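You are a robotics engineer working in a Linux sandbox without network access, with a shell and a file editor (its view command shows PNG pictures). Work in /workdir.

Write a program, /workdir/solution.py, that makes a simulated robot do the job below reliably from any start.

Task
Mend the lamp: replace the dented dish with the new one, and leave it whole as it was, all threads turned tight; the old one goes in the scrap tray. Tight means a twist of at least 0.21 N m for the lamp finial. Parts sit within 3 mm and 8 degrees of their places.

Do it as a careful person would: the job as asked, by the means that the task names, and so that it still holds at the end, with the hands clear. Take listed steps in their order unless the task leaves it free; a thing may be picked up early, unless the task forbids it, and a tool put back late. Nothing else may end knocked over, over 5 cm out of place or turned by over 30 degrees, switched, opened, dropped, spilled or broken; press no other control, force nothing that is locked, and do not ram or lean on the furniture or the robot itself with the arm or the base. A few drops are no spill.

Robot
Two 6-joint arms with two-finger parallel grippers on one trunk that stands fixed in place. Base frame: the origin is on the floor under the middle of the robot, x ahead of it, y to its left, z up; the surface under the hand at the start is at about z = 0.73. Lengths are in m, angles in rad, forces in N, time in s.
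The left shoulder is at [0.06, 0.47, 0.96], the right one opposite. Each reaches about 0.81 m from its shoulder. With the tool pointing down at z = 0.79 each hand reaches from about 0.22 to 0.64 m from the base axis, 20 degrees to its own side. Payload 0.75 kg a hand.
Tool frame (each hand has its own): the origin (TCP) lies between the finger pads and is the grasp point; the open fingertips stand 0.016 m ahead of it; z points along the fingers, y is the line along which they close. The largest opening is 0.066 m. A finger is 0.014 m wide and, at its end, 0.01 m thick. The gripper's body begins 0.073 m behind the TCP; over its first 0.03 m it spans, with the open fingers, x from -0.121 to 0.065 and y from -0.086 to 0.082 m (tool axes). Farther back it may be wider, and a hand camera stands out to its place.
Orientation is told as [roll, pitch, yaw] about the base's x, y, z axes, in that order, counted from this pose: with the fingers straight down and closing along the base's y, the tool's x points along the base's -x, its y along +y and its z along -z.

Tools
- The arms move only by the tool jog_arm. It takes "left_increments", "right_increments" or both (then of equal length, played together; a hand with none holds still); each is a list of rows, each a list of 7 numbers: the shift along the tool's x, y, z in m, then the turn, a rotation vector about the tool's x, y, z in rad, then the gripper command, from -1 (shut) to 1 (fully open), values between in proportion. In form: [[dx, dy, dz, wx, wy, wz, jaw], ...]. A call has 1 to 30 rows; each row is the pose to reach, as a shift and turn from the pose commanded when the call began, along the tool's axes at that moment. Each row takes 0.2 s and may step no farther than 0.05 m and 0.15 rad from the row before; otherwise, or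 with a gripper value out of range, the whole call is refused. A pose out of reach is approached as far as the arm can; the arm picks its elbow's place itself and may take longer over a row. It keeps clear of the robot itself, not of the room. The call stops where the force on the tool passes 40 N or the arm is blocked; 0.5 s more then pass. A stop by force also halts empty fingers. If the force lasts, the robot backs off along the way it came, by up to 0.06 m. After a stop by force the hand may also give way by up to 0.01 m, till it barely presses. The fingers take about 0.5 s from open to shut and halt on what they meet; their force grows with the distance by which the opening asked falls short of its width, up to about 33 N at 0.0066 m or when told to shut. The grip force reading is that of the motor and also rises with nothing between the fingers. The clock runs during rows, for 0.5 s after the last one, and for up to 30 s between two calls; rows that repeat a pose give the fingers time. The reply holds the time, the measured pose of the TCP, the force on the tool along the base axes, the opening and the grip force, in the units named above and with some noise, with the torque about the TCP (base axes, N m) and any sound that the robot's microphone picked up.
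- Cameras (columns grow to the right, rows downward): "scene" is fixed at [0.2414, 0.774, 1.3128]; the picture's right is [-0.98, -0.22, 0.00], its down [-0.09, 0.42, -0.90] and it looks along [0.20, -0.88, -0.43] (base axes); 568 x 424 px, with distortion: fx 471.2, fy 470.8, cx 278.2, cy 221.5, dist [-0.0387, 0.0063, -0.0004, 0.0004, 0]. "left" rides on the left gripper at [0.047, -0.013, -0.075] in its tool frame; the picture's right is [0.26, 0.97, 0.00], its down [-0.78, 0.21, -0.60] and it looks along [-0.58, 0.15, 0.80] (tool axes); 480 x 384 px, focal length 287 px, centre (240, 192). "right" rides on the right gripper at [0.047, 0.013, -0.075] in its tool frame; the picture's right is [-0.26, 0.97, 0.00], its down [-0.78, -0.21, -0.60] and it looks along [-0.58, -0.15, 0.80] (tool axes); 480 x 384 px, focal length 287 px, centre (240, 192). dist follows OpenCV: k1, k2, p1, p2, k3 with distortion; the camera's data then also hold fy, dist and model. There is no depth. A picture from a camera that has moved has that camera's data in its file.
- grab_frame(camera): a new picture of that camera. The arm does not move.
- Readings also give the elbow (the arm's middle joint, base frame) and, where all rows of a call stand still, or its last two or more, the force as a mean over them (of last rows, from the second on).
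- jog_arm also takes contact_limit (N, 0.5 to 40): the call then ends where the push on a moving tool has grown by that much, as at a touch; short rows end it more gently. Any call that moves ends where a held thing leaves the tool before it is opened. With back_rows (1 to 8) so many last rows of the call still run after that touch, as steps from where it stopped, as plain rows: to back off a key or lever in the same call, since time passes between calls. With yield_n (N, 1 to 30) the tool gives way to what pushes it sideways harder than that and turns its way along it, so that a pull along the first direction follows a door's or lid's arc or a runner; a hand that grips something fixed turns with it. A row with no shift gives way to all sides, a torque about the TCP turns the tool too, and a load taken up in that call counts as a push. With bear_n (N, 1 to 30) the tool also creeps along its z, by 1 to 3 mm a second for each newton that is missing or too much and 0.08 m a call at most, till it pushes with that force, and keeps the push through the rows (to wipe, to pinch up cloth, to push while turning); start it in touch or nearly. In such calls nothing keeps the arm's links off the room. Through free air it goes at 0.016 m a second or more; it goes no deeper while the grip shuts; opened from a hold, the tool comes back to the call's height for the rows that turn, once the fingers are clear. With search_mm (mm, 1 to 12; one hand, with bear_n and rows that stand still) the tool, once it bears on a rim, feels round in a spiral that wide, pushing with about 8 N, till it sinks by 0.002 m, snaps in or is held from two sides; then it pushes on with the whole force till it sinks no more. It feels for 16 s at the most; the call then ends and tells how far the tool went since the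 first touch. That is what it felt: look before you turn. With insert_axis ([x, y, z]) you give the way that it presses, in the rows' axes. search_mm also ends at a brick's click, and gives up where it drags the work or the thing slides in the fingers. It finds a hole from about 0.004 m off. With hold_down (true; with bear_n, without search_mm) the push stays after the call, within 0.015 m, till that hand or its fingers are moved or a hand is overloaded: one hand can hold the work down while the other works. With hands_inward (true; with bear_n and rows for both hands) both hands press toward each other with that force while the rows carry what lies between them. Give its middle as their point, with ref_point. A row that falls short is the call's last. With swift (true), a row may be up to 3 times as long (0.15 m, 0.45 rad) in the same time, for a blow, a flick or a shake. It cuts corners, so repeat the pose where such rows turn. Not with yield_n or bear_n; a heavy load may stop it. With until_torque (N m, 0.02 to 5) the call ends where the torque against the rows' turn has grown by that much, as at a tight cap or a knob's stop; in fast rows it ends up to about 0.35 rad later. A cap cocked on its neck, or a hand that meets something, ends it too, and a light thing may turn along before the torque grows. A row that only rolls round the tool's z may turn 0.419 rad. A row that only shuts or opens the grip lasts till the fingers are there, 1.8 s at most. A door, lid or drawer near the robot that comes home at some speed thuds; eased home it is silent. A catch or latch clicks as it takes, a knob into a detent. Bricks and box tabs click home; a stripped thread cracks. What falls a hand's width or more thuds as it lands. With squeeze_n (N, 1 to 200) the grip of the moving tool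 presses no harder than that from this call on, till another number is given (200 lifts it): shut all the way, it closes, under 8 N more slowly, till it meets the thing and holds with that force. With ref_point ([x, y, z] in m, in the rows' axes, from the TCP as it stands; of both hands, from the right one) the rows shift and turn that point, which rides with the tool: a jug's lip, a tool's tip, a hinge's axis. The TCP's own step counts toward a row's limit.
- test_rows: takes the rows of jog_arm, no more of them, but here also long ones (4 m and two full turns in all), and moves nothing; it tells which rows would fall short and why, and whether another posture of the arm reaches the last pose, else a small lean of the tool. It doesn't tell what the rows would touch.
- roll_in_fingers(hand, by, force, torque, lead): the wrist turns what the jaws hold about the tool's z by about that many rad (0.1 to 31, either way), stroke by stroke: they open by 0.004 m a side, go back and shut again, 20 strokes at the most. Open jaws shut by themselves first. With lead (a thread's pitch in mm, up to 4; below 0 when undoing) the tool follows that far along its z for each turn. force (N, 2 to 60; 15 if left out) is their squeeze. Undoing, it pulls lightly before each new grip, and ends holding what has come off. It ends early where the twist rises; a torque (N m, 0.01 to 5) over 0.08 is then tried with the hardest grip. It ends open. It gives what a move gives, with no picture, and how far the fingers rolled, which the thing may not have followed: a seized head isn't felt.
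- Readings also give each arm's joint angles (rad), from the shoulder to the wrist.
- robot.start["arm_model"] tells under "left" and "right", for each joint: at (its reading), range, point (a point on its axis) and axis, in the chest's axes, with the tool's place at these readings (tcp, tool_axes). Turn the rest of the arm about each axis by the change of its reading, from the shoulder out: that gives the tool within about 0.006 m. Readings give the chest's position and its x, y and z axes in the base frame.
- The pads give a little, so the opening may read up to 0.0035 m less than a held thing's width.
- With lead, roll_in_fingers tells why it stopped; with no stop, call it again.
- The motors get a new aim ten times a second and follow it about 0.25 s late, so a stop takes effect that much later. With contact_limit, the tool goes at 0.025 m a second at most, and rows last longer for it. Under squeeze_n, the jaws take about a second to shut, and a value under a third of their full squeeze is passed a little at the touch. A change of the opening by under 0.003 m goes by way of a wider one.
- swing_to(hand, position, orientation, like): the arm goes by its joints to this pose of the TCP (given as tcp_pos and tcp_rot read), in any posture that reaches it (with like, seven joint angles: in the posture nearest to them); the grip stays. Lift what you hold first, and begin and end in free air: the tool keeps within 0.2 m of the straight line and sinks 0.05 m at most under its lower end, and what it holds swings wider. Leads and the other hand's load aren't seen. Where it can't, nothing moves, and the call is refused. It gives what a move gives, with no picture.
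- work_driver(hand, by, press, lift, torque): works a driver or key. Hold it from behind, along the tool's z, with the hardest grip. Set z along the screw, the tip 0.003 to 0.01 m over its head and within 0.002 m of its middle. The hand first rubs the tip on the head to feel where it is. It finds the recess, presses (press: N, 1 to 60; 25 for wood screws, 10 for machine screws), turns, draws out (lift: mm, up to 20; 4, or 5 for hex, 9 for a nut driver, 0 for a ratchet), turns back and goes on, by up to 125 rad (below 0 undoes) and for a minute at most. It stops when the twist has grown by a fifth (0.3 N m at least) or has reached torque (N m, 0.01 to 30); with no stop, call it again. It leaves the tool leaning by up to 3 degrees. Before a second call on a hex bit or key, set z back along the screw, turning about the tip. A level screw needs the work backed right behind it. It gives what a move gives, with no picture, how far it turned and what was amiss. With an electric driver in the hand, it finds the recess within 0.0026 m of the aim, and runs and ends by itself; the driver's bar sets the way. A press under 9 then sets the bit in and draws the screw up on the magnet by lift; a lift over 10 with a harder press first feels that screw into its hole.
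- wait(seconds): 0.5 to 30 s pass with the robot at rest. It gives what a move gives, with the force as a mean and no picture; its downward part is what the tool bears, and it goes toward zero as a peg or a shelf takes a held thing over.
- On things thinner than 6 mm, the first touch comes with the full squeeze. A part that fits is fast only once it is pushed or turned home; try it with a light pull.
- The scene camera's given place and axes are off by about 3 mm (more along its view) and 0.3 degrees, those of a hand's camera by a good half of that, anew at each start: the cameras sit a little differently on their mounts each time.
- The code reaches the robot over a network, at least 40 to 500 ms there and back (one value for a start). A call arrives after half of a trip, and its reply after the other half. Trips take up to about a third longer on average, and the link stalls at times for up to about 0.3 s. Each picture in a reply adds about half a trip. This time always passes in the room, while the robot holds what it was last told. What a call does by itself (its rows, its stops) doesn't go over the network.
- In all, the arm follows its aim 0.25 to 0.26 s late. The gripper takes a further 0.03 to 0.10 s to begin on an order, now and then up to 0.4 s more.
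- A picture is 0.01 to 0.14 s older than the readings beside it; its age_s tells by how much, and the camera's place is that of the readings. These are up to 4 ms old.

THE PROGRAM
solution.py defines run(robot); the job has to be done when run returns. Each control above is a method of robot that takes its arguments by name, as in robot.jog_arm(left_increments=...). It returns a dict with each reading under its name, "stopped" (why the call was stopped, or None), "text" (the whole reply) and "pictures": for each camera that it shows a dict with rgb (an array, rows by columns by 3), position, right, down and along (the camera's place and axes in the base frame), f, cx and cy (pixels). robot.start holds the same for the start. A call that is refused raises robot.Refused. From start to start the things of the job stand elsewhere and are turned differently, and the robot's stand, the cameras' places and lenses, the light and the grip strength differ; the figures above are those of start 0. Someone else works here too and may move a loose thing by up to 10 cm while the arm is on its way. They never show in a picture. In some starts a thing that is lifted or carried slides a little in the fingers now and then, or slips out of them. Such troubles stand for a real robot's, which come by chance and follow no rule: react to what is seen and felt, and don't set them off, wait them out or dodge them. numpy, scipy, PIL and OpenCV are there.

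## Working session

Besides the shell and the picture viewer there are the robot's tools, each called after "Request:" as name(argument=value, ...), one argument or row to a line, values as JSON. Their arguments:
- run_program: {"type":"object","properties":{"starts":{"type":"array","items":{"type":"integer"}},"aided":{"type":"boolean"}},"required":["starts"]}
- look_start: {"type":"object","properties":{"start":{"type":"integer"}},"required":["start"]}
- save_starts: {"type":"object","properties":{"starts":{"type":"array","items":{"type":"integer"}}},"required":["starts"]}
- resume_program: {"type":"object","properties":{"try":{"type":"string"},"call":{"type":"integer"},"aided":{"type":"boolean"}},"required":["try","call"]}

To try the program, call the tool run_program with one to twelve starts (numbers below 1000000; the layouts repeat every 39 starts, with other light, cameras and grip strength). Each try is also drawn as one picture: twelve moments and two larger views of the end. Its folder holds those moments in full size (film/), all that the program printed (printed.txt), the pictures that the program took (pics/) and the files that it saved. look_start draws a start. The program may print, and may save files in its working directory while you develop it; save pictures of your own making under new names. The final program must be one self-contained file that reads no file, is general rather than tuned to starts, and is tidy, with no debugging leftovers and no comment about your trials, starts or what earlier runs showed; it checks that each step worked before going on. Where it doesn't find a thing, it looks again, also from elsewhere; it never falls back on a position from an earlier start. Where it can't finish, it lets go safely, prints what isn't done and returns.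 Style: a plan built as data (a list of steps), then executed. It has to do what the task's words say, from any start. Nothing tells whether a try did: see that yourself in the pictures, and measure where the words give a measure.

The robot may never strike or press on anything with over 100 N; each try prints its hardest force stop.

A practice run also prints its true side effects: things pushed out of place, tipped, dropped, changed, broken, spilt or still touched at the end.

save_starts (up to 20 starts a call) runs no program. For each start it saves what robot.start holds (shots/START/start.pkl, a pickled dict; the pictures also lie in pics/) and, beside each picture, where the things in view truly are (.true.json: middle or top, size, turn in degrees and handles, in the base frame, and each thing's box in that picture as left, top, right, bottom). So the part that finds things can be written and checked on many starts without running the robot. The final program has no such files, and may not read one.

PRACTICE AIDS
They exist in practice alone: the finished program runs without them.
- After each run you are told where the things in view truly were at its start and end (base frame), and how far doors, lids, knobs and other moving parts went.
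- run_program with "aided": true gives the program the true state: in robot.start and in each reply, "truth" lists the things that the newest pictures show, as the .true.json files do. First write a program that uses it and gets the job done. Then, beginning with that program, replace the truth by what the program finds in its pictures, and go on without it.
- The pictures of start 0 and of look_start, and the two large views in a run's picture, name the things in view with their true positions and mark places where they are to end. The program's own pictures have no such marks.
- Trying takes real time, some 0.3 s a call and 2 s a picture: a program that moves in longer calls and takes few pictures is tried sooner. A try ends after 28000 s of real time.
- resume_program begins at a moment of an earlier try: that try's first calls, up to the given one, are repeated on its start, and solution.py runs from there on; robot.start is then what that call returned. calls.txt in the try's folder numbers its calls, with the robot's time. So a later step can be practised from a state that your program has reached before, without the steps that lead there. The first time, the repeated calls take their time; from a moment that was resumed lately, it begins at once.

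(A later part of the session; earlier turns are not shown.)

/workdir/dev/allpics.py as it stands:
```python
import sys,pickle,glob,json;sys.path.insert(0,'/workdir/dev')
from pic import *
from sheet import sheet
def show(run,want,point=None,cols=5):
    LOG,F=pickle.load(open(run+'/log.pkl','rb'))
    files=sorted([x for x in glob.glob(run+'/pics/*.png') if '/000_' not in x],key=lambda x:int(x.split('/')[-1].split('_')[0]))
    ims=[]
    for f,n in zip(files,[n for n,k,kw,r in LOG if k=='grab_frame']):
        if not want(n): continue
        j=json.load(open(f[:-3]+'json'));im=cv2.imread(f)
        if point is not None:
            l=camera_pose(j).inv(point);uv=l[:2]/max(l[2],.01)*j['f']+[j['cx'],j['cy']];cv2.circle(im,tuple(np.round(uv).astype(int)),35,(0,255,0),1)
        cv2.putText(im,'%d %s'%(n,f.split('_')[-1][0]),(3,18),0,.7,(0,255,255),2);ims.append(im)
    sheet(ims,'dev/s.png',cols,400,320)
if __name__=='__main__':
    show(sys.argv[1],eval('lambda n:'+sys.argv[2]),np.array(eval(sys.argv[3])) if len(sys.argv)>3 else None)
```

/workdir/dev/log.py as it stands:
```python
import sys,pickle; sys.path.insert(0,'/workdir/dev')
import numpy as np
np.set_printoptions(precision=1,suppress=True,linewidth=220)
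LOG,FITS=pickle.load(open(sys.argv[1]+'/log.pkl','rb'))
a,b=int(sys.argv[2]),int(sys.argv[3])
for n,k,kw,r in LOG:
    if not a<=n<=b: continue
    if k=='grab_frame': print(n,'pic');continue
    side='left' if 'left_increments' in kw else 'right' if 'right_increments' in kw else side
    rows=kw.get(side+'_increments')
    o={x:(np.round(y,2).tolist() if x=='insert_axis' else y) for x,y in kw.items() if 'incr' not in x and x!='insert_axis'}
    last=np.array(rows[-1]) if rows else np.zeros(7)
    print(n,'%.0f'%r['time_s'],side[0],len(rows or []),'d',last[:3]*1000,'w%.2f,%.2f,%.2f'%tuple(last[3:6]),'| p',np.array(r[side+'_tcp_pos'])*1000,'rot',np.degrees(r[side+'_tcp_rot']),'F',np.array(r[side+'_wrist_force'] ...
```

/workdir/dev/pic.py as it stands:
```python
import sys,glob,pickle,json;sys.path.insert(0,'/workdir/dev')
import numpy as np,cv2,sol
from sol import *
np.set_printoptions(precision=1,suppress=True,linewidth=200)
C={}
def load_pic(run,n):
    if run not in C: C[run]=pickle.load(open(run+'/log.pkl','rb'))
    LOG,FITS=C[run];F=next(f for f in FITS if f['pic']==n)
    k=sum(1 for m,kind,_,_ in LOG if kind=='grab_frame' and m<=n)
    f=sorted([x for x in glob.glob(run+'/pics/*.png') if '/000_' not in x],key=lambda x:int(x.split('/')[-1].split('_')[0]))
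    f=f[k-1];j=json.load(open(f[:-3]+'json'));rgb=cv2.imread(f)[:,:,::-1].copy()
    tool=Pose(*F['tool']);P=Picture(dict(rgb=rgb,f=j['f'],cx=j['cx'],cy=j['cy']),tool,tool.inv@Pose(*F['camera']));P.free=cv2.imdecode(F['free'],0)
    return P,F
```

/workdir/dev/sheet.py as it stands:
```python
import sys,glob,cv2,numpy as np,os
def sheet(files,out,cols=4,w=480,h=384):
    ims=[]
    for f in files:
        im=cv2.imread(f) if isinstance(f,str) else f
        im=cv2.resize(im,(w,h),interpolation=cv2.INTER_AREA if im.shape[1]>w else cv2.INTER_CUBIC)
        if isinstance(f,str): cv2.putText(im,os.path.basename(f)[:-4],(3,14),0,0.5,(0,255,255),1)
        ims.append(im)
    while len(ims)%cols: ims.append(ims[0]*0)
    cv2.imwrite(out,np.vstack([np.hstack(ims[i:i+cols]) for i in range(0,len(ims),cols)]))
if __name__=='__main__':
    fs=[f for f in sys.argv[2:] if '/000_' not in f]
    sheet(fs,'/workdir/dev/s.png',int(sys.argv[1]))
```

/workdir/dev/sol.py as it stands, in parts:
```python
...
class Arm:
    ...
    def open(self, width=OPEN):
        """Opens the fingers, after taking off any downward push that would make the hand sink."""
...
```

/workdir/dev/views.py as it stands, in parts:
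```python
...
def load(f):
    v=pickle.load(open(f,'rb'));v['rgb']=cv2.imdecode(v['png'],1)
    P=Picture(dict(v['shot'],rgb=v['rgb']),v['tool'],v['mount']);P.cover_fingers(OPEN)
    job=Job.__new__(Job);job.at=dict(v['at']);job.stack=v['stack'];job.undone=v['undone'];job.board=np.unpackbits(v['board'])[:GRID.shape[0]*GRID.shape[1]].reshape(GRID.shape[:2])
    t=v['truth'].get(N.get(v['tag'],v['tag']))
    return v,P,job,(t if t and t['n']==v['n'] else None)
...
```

```bash
cd /workdir; grep -n "INJECTED\|PRINT\|>>\|seen\|STOP" runs/039_start189/dev.txt | sed -n '/INJECTED/,$p' | head -44 | cut -c1-200; python dev/log.py runs/039_start189 168 202 | cut -c1-220;  python dev/allpics.py runs/039_start189 "156<n<226"
```

```text
97:152   315 INJECTED slip 
98:153   315 STOP the held thing left the tool (injected)
99:153   315 PRINT Could not lay the dented dish in the tray: the dented dish slipped out of the fingers
100:157   322 >> review_top dented dish 
101:158   330 >> check_top right dented dish 
103:159   330  seen r lamp [ 370.5 -165.8  745.7] err [-3.5 12.2  0.2] E [-2.5  3.4  0. ]
104:159   330 >> find right dented dish 
107:160   330  seen r dented dish [508.  -86.6 788.7] err [-5.  11.4 43.7] E [-2.5  3.4  0. ]
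108:160   330 >> inspect right dented dish 
111:162   357  seen r dented dish [509.9 -87.3 787.7] err [-3.1 10.7 42.7] E [-2.5  3.4  0. ]
112:162   357 >> retrieve dented dish STATE believed [510. -87. 768.] tilt 180 true [0.513, -0.098, 0.765] tilt 180 (call 162) r 160
113:162   357 >> retrieve collar STATE believed [ 506. -430.  755.] tilt 0 true [0.506, -0.431, 0.754] tilt 0 (call 162) r 297
114:162   357 >> retrieve finial STATE believed [ 512. -309.  772.] tilt 0 true [0.512, -0.314, 0.771] tilt 0 (call 162) r 201
115:162   357 >> retrieve new dish STATE believed [ 366. -360.  770.] tilt 0 true [0.361, -0.372, 0.765] tilt 0 (call 162) r 194
116:162   357 >> retrieve short stem STATE believed [ 545. -194.  765.] tilt 0 true [0.547, -0.202, 0.763] tilt 0 (call 162) r 177
119:164   378  seen r tray [463.5 112.1 748.9] err [-3.5 13.1  3.9] E [-3.1  2.6 -0. ]
120:164   378 >> pick right dented dish 
122:166   385  seen r dented dish [503.5 -81.6 785.7] err [-9.5 16.4 40.7] E [-2.5  3.4  0. ]
124:169   389  seen r dented dish [504.9 -82.5 784.9] err [-8.1 15.5 39.9] E [-2.5  3.4  0. ]
125:178   404 STOP stopped in row 1 (right hand): the held thing left the tool; the commanded pose is now the measured one
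126:178   404 PRINT Could not lay the dented dish in the tray: the part slipped out of the fingers
127:183   410 >> retrieve dented dish STATE believed [504. -82. 765.] tilt 177 true [0.522, -0.09, 0.765] tilt 180 (call 183) r 158
128:183   410 >> retrieve collar STATE believed [ 506. -430.  755.] tilt 0 true [0.506, -0.431, 0.754] tilt 0 (call 183) r 297
129:183   410 >> retrieve finial STATE believed [ 512. -309.  772.] tilt 0 true [0.512, -0.314, 0.771] tilt 0 (call 183) r 201
130:183   410 >> retrieve new dish STATE believed [ 366. -360.  770.] tilt 0 true [0.361, -0.372, 0.765] tilt 0 (call 183) r 194
131:183   410 >> retrieve short stem STATE believed [ 545. -194.  765.] tilt 0 true [0.547, -0.202, 0.763] tilt 0 (call 183) r 177
134:185   422  seen r tray [464.  112.1 750. ] err [-3.  13.1  5. ] E [-2.9  2.4 -0. ]
135:185   422 >> pick right dented dish 
137:187   430  seen r dented dish [512.  -73.  784.2] err [-10.   17.   39.2] E [-2.5  3.4  0. ]
139:190   434  seen r dented dish [515.1 -74.1 785.3] err [-7.9 14.9 40.3] E [-2.5  3.4  0. ]
140:199   450 PRINT Could not lay the dented dish in the tray: the fingers did not shut on the dented dish
141:204   456 >> retrieve dented dish STATE believed [514. -74. 765.] tilt 178 true [0.538, -0.099, 0.765] tilt 180 (call 204) r 171
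142:204   456 >> retrieve collar STATE believed [ 506. -430.  755.] tilt 0 true [0.506, -0.431, 0.754] tilt 0 (call 204) r 297
143:204   456 >> retrieve finial STATE believed [ 512. -309.  772.] tilt 0 true [0.512, -0.314, 0.771] tilt 0 (call 204) r 201
144:204   456 >> retrieve new dish STATE believed [ 366. -360.  770.] tilt 0 true [0.361, -0.372, 0.765] tilt 0 (call 204) r 194
145:204   456 >> retrieve short stem STATE believed [ 545. -194.  765.] tilt 0 true [0.547, -0.202, 0.763] tilt 0 (call 204) r 177
148:206   467  seen r tray [464.2 112.2 750.5] err [-2.8 13.2  5.5] E [-2.9  2.3 -0. ]
149:206   467 >> pick right dented dish 
151:208   474  seen r dented dish [529.  -81.8 785.4] err [-9.  17.2 40.4] E [-2.5  3.4  0. ]
153:211   486  seen r dented dish [538.3 -95.3 785.2] err [ 0.3  3.7 40.2] E [-2.5  3.4  0. ]
155:213   490  seen r dented dish [538.9 -94.9 784.3] err [ 0.9  4.1 39.3] E [-2.5  3.4  0. ]
157:216   494  seen r dented dish [538.3 -93.  785.2] err [ 0.3  5.  40.2] E [-2.5  3.4  0. ]
158:225   509 STOP stopped in row 1 (right hand): the held thing left the tool; the commanded pose is now the measured one
159:225   509 PRINT Could not lay the dented dish in the tray: the part slipped out of the fingers
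168 389 r 8 d [ 9.9 -3.5 45.1] w0.01,-0.01,0.00 | p [498.4 -77.3 797.8] rot [  5.  -35.6 -39.2] F [-2.9 -4.6  0.2] Tz 0.13 w 55.9  
169 pic
170 391 r 5 d [ 1.3 -0.6  4.3] w-0.00,0.00,-0.00 | p [502.1 -80.4 796.9] rot [  5.  -36.  -38.8] F [-0.7 -2.2  2.6] Tz 0.15 w 56.6  
171 392 r 5 d [ 4.5 -0.3  0.6] w0.00,0.01,0.00 | p [501.1 -79.8 796.9] rot [  5.2 -35.5 -39.4] F [-5.6 -7.5  3.8] Tz 0.17 w 56.7  
172 394 r 5 d [ 3.6 -0.2  1.3] w-0.00,0.00,-0.01 | p [500.5 -78.7 796.9] rot [  4.8 -35.9 -38.8] F [ -8.6 -11.6   5.5] Tz 0.14 w 56.7  
173 396 r 5 d [ 2.6 -0.7  1.9] w-0.00,0.01,0.00 | p [500.5 -78.6 796.4] rot [  5.1 -35.9 -38.7] F [-4.2 -6.2 11.1] Tz 0.12 w 57.4  
174 397 r 5 d [-0.5 -0.4 -2.2] w0.00,0.01,0.00 | p [497.9 -76.8 796.9] rot [  5.3 -34.9 -39.4] F [-1.1 -1.4  6.9] Tz -0.06 w 56.6  
175 399 r 5 d [-2.7 -0.4  0. ] w0.00,-0.01,-0.01 | p [498.4 -77.4 796.9] rot [  5.2 -35.6 -39. ] F [2.  3.2 5. ] Tz -0.15 w 56.5  
176 401 r 5 d [-2.1 -0.2 -0.4] w0.00,0.00,-0.00 | p [497.4 -76.8 796.8] rot [  4.9 -35.3 -38.6] F [3.1 4.8 4.8] Tz -0.18 w 56.4  
177 402 r 5 d [-3.1 -0.1  0.2] w0.00,-0.01,0.00 | p [498.4 -78.6 797.2] rot [  4.8 -35.7 -39. ] F [-7.6 -9.3  2.5] Tz 0.14 w 56.2  
178 404 r 1 d [0. 0. 0.] w0.00,0.00,0.00 | p [498.  -76.6 801.5] rot [  4.9 -36.  -38.4] F [2.  1.1 0.2] Tz -0.06 w 18.7 {'squeeze_n': 20} stopped in row 1 (right hand): the held thing left
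179 405 l 1 d [0. 0. 0.] w0.00,0.00,0.00 | p [ 269.6  417.9 1118.9] rot [ 1.8  0.2 -0.1] F [0.6 0.2 0.5] Tz 0.00 w 66.0  
180 406 l 1 d [0. 0. 0.] w0.00,0.00,0.00 | p [ 269.6  417.9 1118.9] rot [ 1.8  0.2 -0.1] F [ 0.2 -0.2 -0.5] Tz 0.01 w 66.0  
181 406 r 1 d [0. 0. 0.] w0.00,0.00,0.00 | p [498.  -76.7 801.6] rot [  4.8 -36.1 -38.4] F [ 1.1  0.7 -0.1] Tz 0.00 w 44.4  
182 409 r 9 d [ -1.4   4.3 -74.8] w0.00,0.00,0.00 | p [461.  -51.6 858.1] rot [  4.4 -35.9 -38.1] F [ 1.1  2.6 -0.6] Tz -0.04 w 44.4  
183 410 r 1 d [0. 0. 0.] w0.00,0.00,0.00 | p [461.  -51.6 858.2] rot [  4.5 -35.9 -38.1] F [2.3 2.4 0. ] Tz -0.07 w 65.5  
184 422 r 24 d [ 46.9  30.  -98.6] w-0.82,0.16,-1.45 | p [399.4  24.7 911.3] rot [ -1.1 -26.8  60.6] F [ 2.4  3.3 -1.2] Tz 0.01 w 65.5  
185 pic
186 430 r 24 d [  69.1 -110.3   53.3] w0.81,-0.16,1.47 | p [478.2 -64.1 834.8] rot [  5.  -35.4 -39.2] F [ 7.7  9.1 -1.7] Tz -0.13 w 65.5  
187 pic
188 431 r 1 d [0. 0. 0.] w0.00,0.00,0.00 | p [478.  -64.1 834.5] rot [  5.1 -35.4 -39.3] F [ 3.8  5.6 -2.4] Tz 0.01 w 55.4  
189 434 r 8 d [ 3.1 10.  49.1] w-0.00,-0.00,-0.01 | p [506.7 -66.4 799.6] rot [  5.4 -35.8 -38.9] F [-2.2 -2.7  0.1] Tz 0.11 w 55.4  
190 pic
191 436 r 5 d [-0.5 -1.6  7.2] w0.01,0.00,-0.00 | p [507.6 -65.9 797.6] rot [  4.7 -35.9 -37.9] F [ 4.4 10.4  5.7] Tz -0.28 w 55.9  
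192 437 r 5 d [-1.4 -2.5  5. ] w0.01,0.00,0.01 | p [507.7 -66.4 797.3] rot [  4.8 -35.7 -38.2] F [3.3 8.8 7.7] Tz -0.23 w 56.1  
193 439 r 5 d [-1.3 -2.1  4.6] w0.00,0.00,0.01 | p [507.8 -67.  797.4] rot [  5.4 -35.6 -38.7] F [ 1.6  9.6 11. ] Tz -0.26 w 55.9  
194 441 r 5 d [-3.9 -1.3  0.2] w0.01,-0.00,0.00 | p [507.9 -67.4 797.6] rot [  5.7 -35.5 -39.4] F [3.7 9.3 7.3] Tz 0.01 w 55.7  
195 442 r 5 d [-3.5 -1.   0.2] w0.01,-0.00,-0.01 | p [516.8 -80.7 798. ] rot [  4.8 -35.1 -40.5] F [-0.5 -0.8  3. ] Tz -0.07 w 55.6  
196 444 r 5 d [ 9.4  4.1 -8. ] w-0.02,-0.01,-0.02 | p [512.3 -73.9 797.3] rot [  4.2 -35.7 -38.3] F [3.7 6.  4.4] Tz -0.13 w 55.7  
197 446 r 5 d [ 2.5  1.7 -4.2] w-0.01,0.00,0.01 | p [509.2 -72.1 796.6] rot [  4.9 -35.3 -39.3] F [-3.  -2.8  2.7] Tz -0.01 w 55.7  
198 447 r 5 d [-0.8  2.1 -2.7] w-0.00,-0.00,-0.01 | p [509.5 -69.6 797.7] rot [  4.8 -35.7 -38.9] F [-3.5 -6.9  0.4] Tz 0.06 w 55.6  
199 450 r 1 d [0. 0. 0.] w0.00,0.00,0.00 | p [506.7 -65.3 797.4] rot [  5.2 -35.8 -38.5] F [ 7.3 11.5  1.6] Tz -0.19 w 0.1 {'squeeze_n': 20} 
200 451 l 1 d [0. 0. 0.] w0.00,0.00,0.00 | p [ 269.6  417.9 1118.9] rot [ 1.8  0.2 -0.1] F [ 0.1 -0.7  0.5] Tz -0.03 w 66.0  
201 451 l 1 d [0. 0. 0.] w0.00,0.00,0.00 | p [ 269.6  417.9 1118.9] rot [ 1.8  0.2 -0.1] F [-0.5 -0.1  0.1] Tz 0.01 w 66.0  
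202 452 r 1 d [0. 0. 0.] w0.00,0.00,0.00 | p [507.7 -66.8 799.5] rot [  5.2 -35.7 -38.9] F [-5.3 -7.7  0.7] Tz 0.15 w 25.9  
```

View /workdir/dev/s.png

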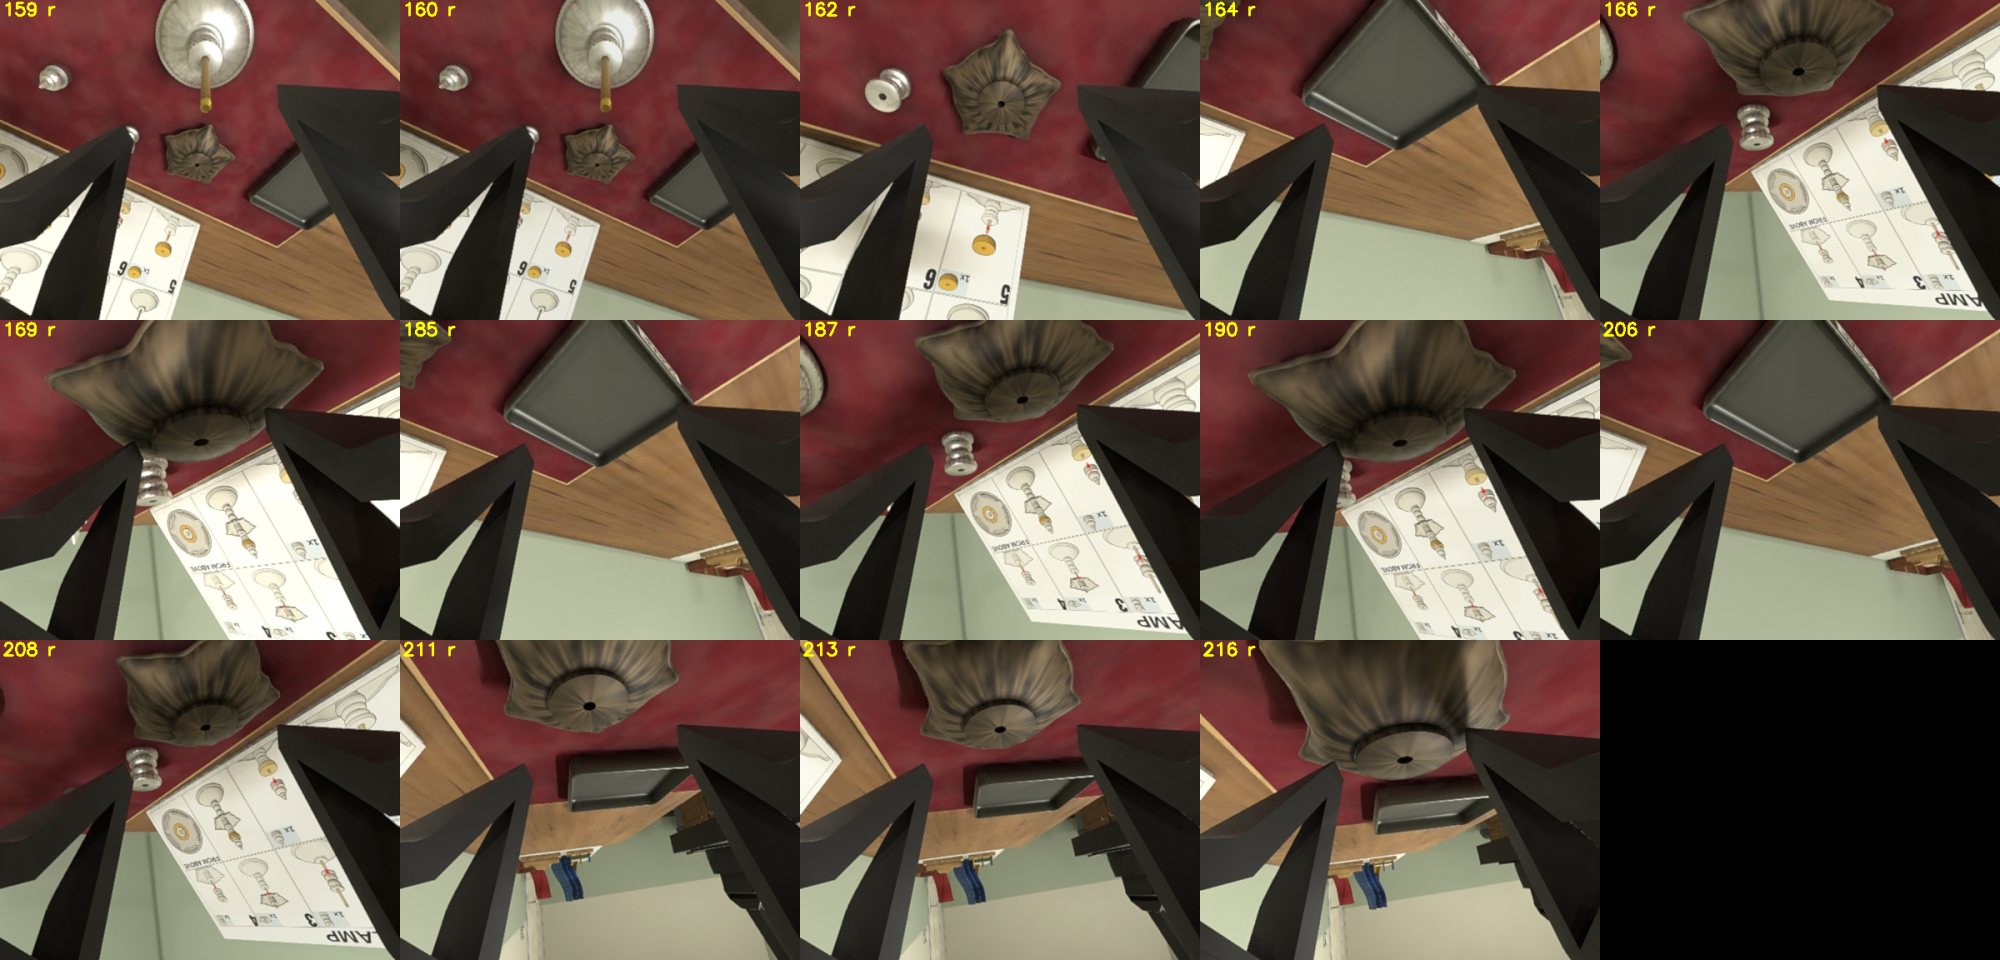

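```bash
cd /workdir; grep -l "dish STATE.*tilt 1[5-8][0-9] (call" runs/0[23]*/dev.txt; grep -n "INJECTED\|PRINT\|>>\|=====\|STOP" runs/039_start143/dev.txt | sed -n '/INJECTED/,$p' | cut -c1-170 | head -60; echo; grep -n "INJECTED\|PRINT\|>>\|=====\|STOP" runs/039_start190/dev.txt | sed -n '/INJECTED/,$p' | cut -c1-170
```

```text
runs/039_start189/dev.txt
95:170   375 INJECTED slip .0, 0.0, 0.0], [0.0, 1.0, 0.0], [0.0, 0.0, 1.0]] heard: thud
96:171   375 STOP the held thing left the tool (injected)
97:171   375 PRINT Could not lay the dented dish in the tray: the dented dish slipped out of the fingers
98:176   384 >> review_top dented dish 
99:178   396 >> check_top right dented dish 
102:179   396 >> find right dented dish 
108:180   396 >> inspect right dented dish 
117:184   436 >> inspect left dented dish 
123:188   479 >> retrieve dented dish STATE believed [299.  65. 764.] tilt 0 true [0.304, 0.065, 0.766] tilt 3 (call 188) r 96
124:188   479 >> retrieve collar STATE believed [ 318. -187.  757.] tilt 0 true [0.318, -0.186, 0.754] tilt 0 (call 188) r 175
125:188   479 >> retrieve finial STATE believed [ 503. -143.  774.] tilt 0 true [0.502, -0.14, 0.771] tilt 0 (call 188) r 198
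126:188   479 >> retrieve new dish STATE believed [ 426. -291.  768.] tilt 0 true [0.429, -0.298, 0.765] tilt 0 (call 188) r 286
127:188   479 >> retrieve short stem STATE believed [ 567. -237.  766.] tilt 0 true [0.568, -0.237, 0.763] tilt 0 (call 188) r 309
128:188   479 ===== lay the dented dish in the tray
131:190   488 >> pick left dented dish 
140:204   527 >> set_down left 
141:211   540 >> inspect left dented dish 
153:216   557 ===== put on the new dish
154:216   557 >> set_aside new dish
159:221   572 >> pick right new dish 
166:230   592 >> onto_rod right 
170:245   635 >> check_top right new dish 
176:248   642 ===== put on the short stem
177:248   642 >> set_aside short stem
178:248   642 >> pick right short stem 
185:257   664 >> onto_rod right 
192:272   720 >> check_top right short stem 
196:273   720 ===== put on the collar
197:273   720 >> set_aside collar
198:273   720 >> pick right collar 
205:281   739 >> onto_rod right 
212:293   786 >> check_top right collar 
216:294   786 ===== screw on the finial
217:294   786 >> pick right finial 
224:305   809 >> onto_thread right 
291:547  1368 STOP stopped in row 17 (right hand): the torque grew by the amount asked; the commanded pose is now the measured on
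292:549  1372 ===== tighten the finial
311:632  1481 ===== take the hands away and look the lamp over
314:634  1485 PRINT The lamp is mended.

120:205   424 INJECTED slip .0, 0.0, 0.0], [0.0, 1.0, 0.0], [0.0, 0.0, 1.0]] heard: thud
121:206   424 STOP the held thing left the tool (injected)
122:206   424 PRINT Could not put on the new dish: the new dish slipped out of the fingers
123:211   434 >> review_top new dish 
124:212   442 >> check_top right new dish 
127:213   442 >> find right new dish 
143:216   472 >> inspect right new dish 
151:218   492 >> retrieve new dish STATE believed [256. -90. 764.] tilt 0 true [0.26, -0.062, 0.769] tilt 13 (call 218) r 103
152:218   492 >> retrieve collar STATE believed [ 477. -314.  756.] tilt 0 true [0.474, -0.313, 0.754] tilt 0 (call 218) r 365
153:218   492 >> retrieve dented dish STATE believed [362. 259. 771.] tilt 0 true [0.36, 0.261, 0.769] tilt 0 (call 218) r 264
154:218   492 >> retrieve finial STATE believed [438. 102. 772.] tilt 0 true [0.439, 0.106, 0.771] tilt 0 (call 218) r 172
155:218   492 >> retrieve short stem STATE believed [ 265. -305.  765.] tilt 0 true [0.267, -0.302, 0.763] tilt 0 (call 218) r 310
156:218   492 ===== put on the new dish
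157:218   492 >> set_aside new dish
162:222   516 >> pick right new dish 
169:233   540 >> onto_rod right 
173:249   589 >> check_top right new dish 
179:253   599 ===== put on the short stem
180:253   599 >> set_aside short stem
181:253   599 >> pick right short stem 
188:263   620 >> onto_rod right 
195:277   668 >> check_top right short stem 
199:278   668 ===== put on the collar
200:278   668 >> set_aside collar
201:278   668 >> pick right collar 
208:286   687 >> onto_rod right 
214:299   716 STOP stopped in row 3 (right hand): it sank and bears again, or is held from two sides; the commanded pose is now t
216:304   723 >> check_top right collar 
220:305   723 ===== screw on the finial
221:306   733 >> pick left finial 
228:313   749 >> park left right 
229:313   749 PRINT Could not screw on the finial: there is no way to put the finial down
230:316   765 >> park left 
233:318   769 >> set_down left 
234:322   778 >> inspect left finial 
238:324   783 >> review_top collar 
239:326   798 >> check_top right collar 
243:327   798 >> retrieve finial STATE believed [467.  99. 774.] tilt 0 true [0.468, 0.102, 0.771] tilt 0 (call 327) r 196
244:327   798 >> retrieve dented dish STATE believed [362. 259. 771.] tilt 0 true [0.36, 0.261, 0.769] tilt 0 (call 327) r 266
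245:327   798 ===== put on the new dish
246:327   798 ===== put on the short stem
247:327   798 ===== put on the collar
248:327   798 ===== screw on the finial
249:328   810 >> pick left finial 
256:339   832 >> park left right 
259:341   853 >> set_down left 
262:350   875 >> pick right finial 
269:358   892 >> onto_thread right 
297:440  1059 STOP stopped in row 15 (right hand): the torque grew by the amount asked; the commanded pose is now the measured on
298:442  1062 ===== tighten the finial
317:532  1170 ===== take the hands away and look the lamp over
320:534  1174 PRINT The lamp is mended.
```

```bash
cd /workdir; python - <<'EOF'
import glob,pickle
for run in sorted(glob.glob('runs/0[23]*')):
    try: LOG,_=pickle.load(open(run+'/log.pkl','rb'))
    except Exception: continue
    s=[(n,t['name'],t.get('tilt'),t['centre']) for n,k,kw,r in LOG for t in r.get('truth',[]) if t['name'] in('dish','dented dish') and (t.get('tilt') or 0)>100]
    if s: print(run,len(s),s[0],s[-1],max(x[3][2] for x in s))
EOF
grep -c . dev/exp*.py; grep -l "INJECTED" runs/*/dev.txt | wc -l; grep -h "PRINT.*dish slipped" runs/*/dev.txt | awk '{print $(NF-6),$(NF-5)}' | sort | uniq -c
```

```text
runs/030_start2 49 (238, 'dented dish', 170, [0.22, 0.196, 0.767]) (286, 'dented dish', 180, [0.222, 0.199, 0.765]) 0.767
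runs/039_start189 143 (152, 'dented dish', 180, [0.513, -0.098, 0.765]) (294, 'dented dish', 180, [0.537, -0.059, 0.765]) 0.766
dev/exp1.py:48
dev/exp2.py:20
dev/exp3.py:31
dev/exp4.py:32
dev/exp5.py:55
71
     14 dented dish
      8 new dish
```

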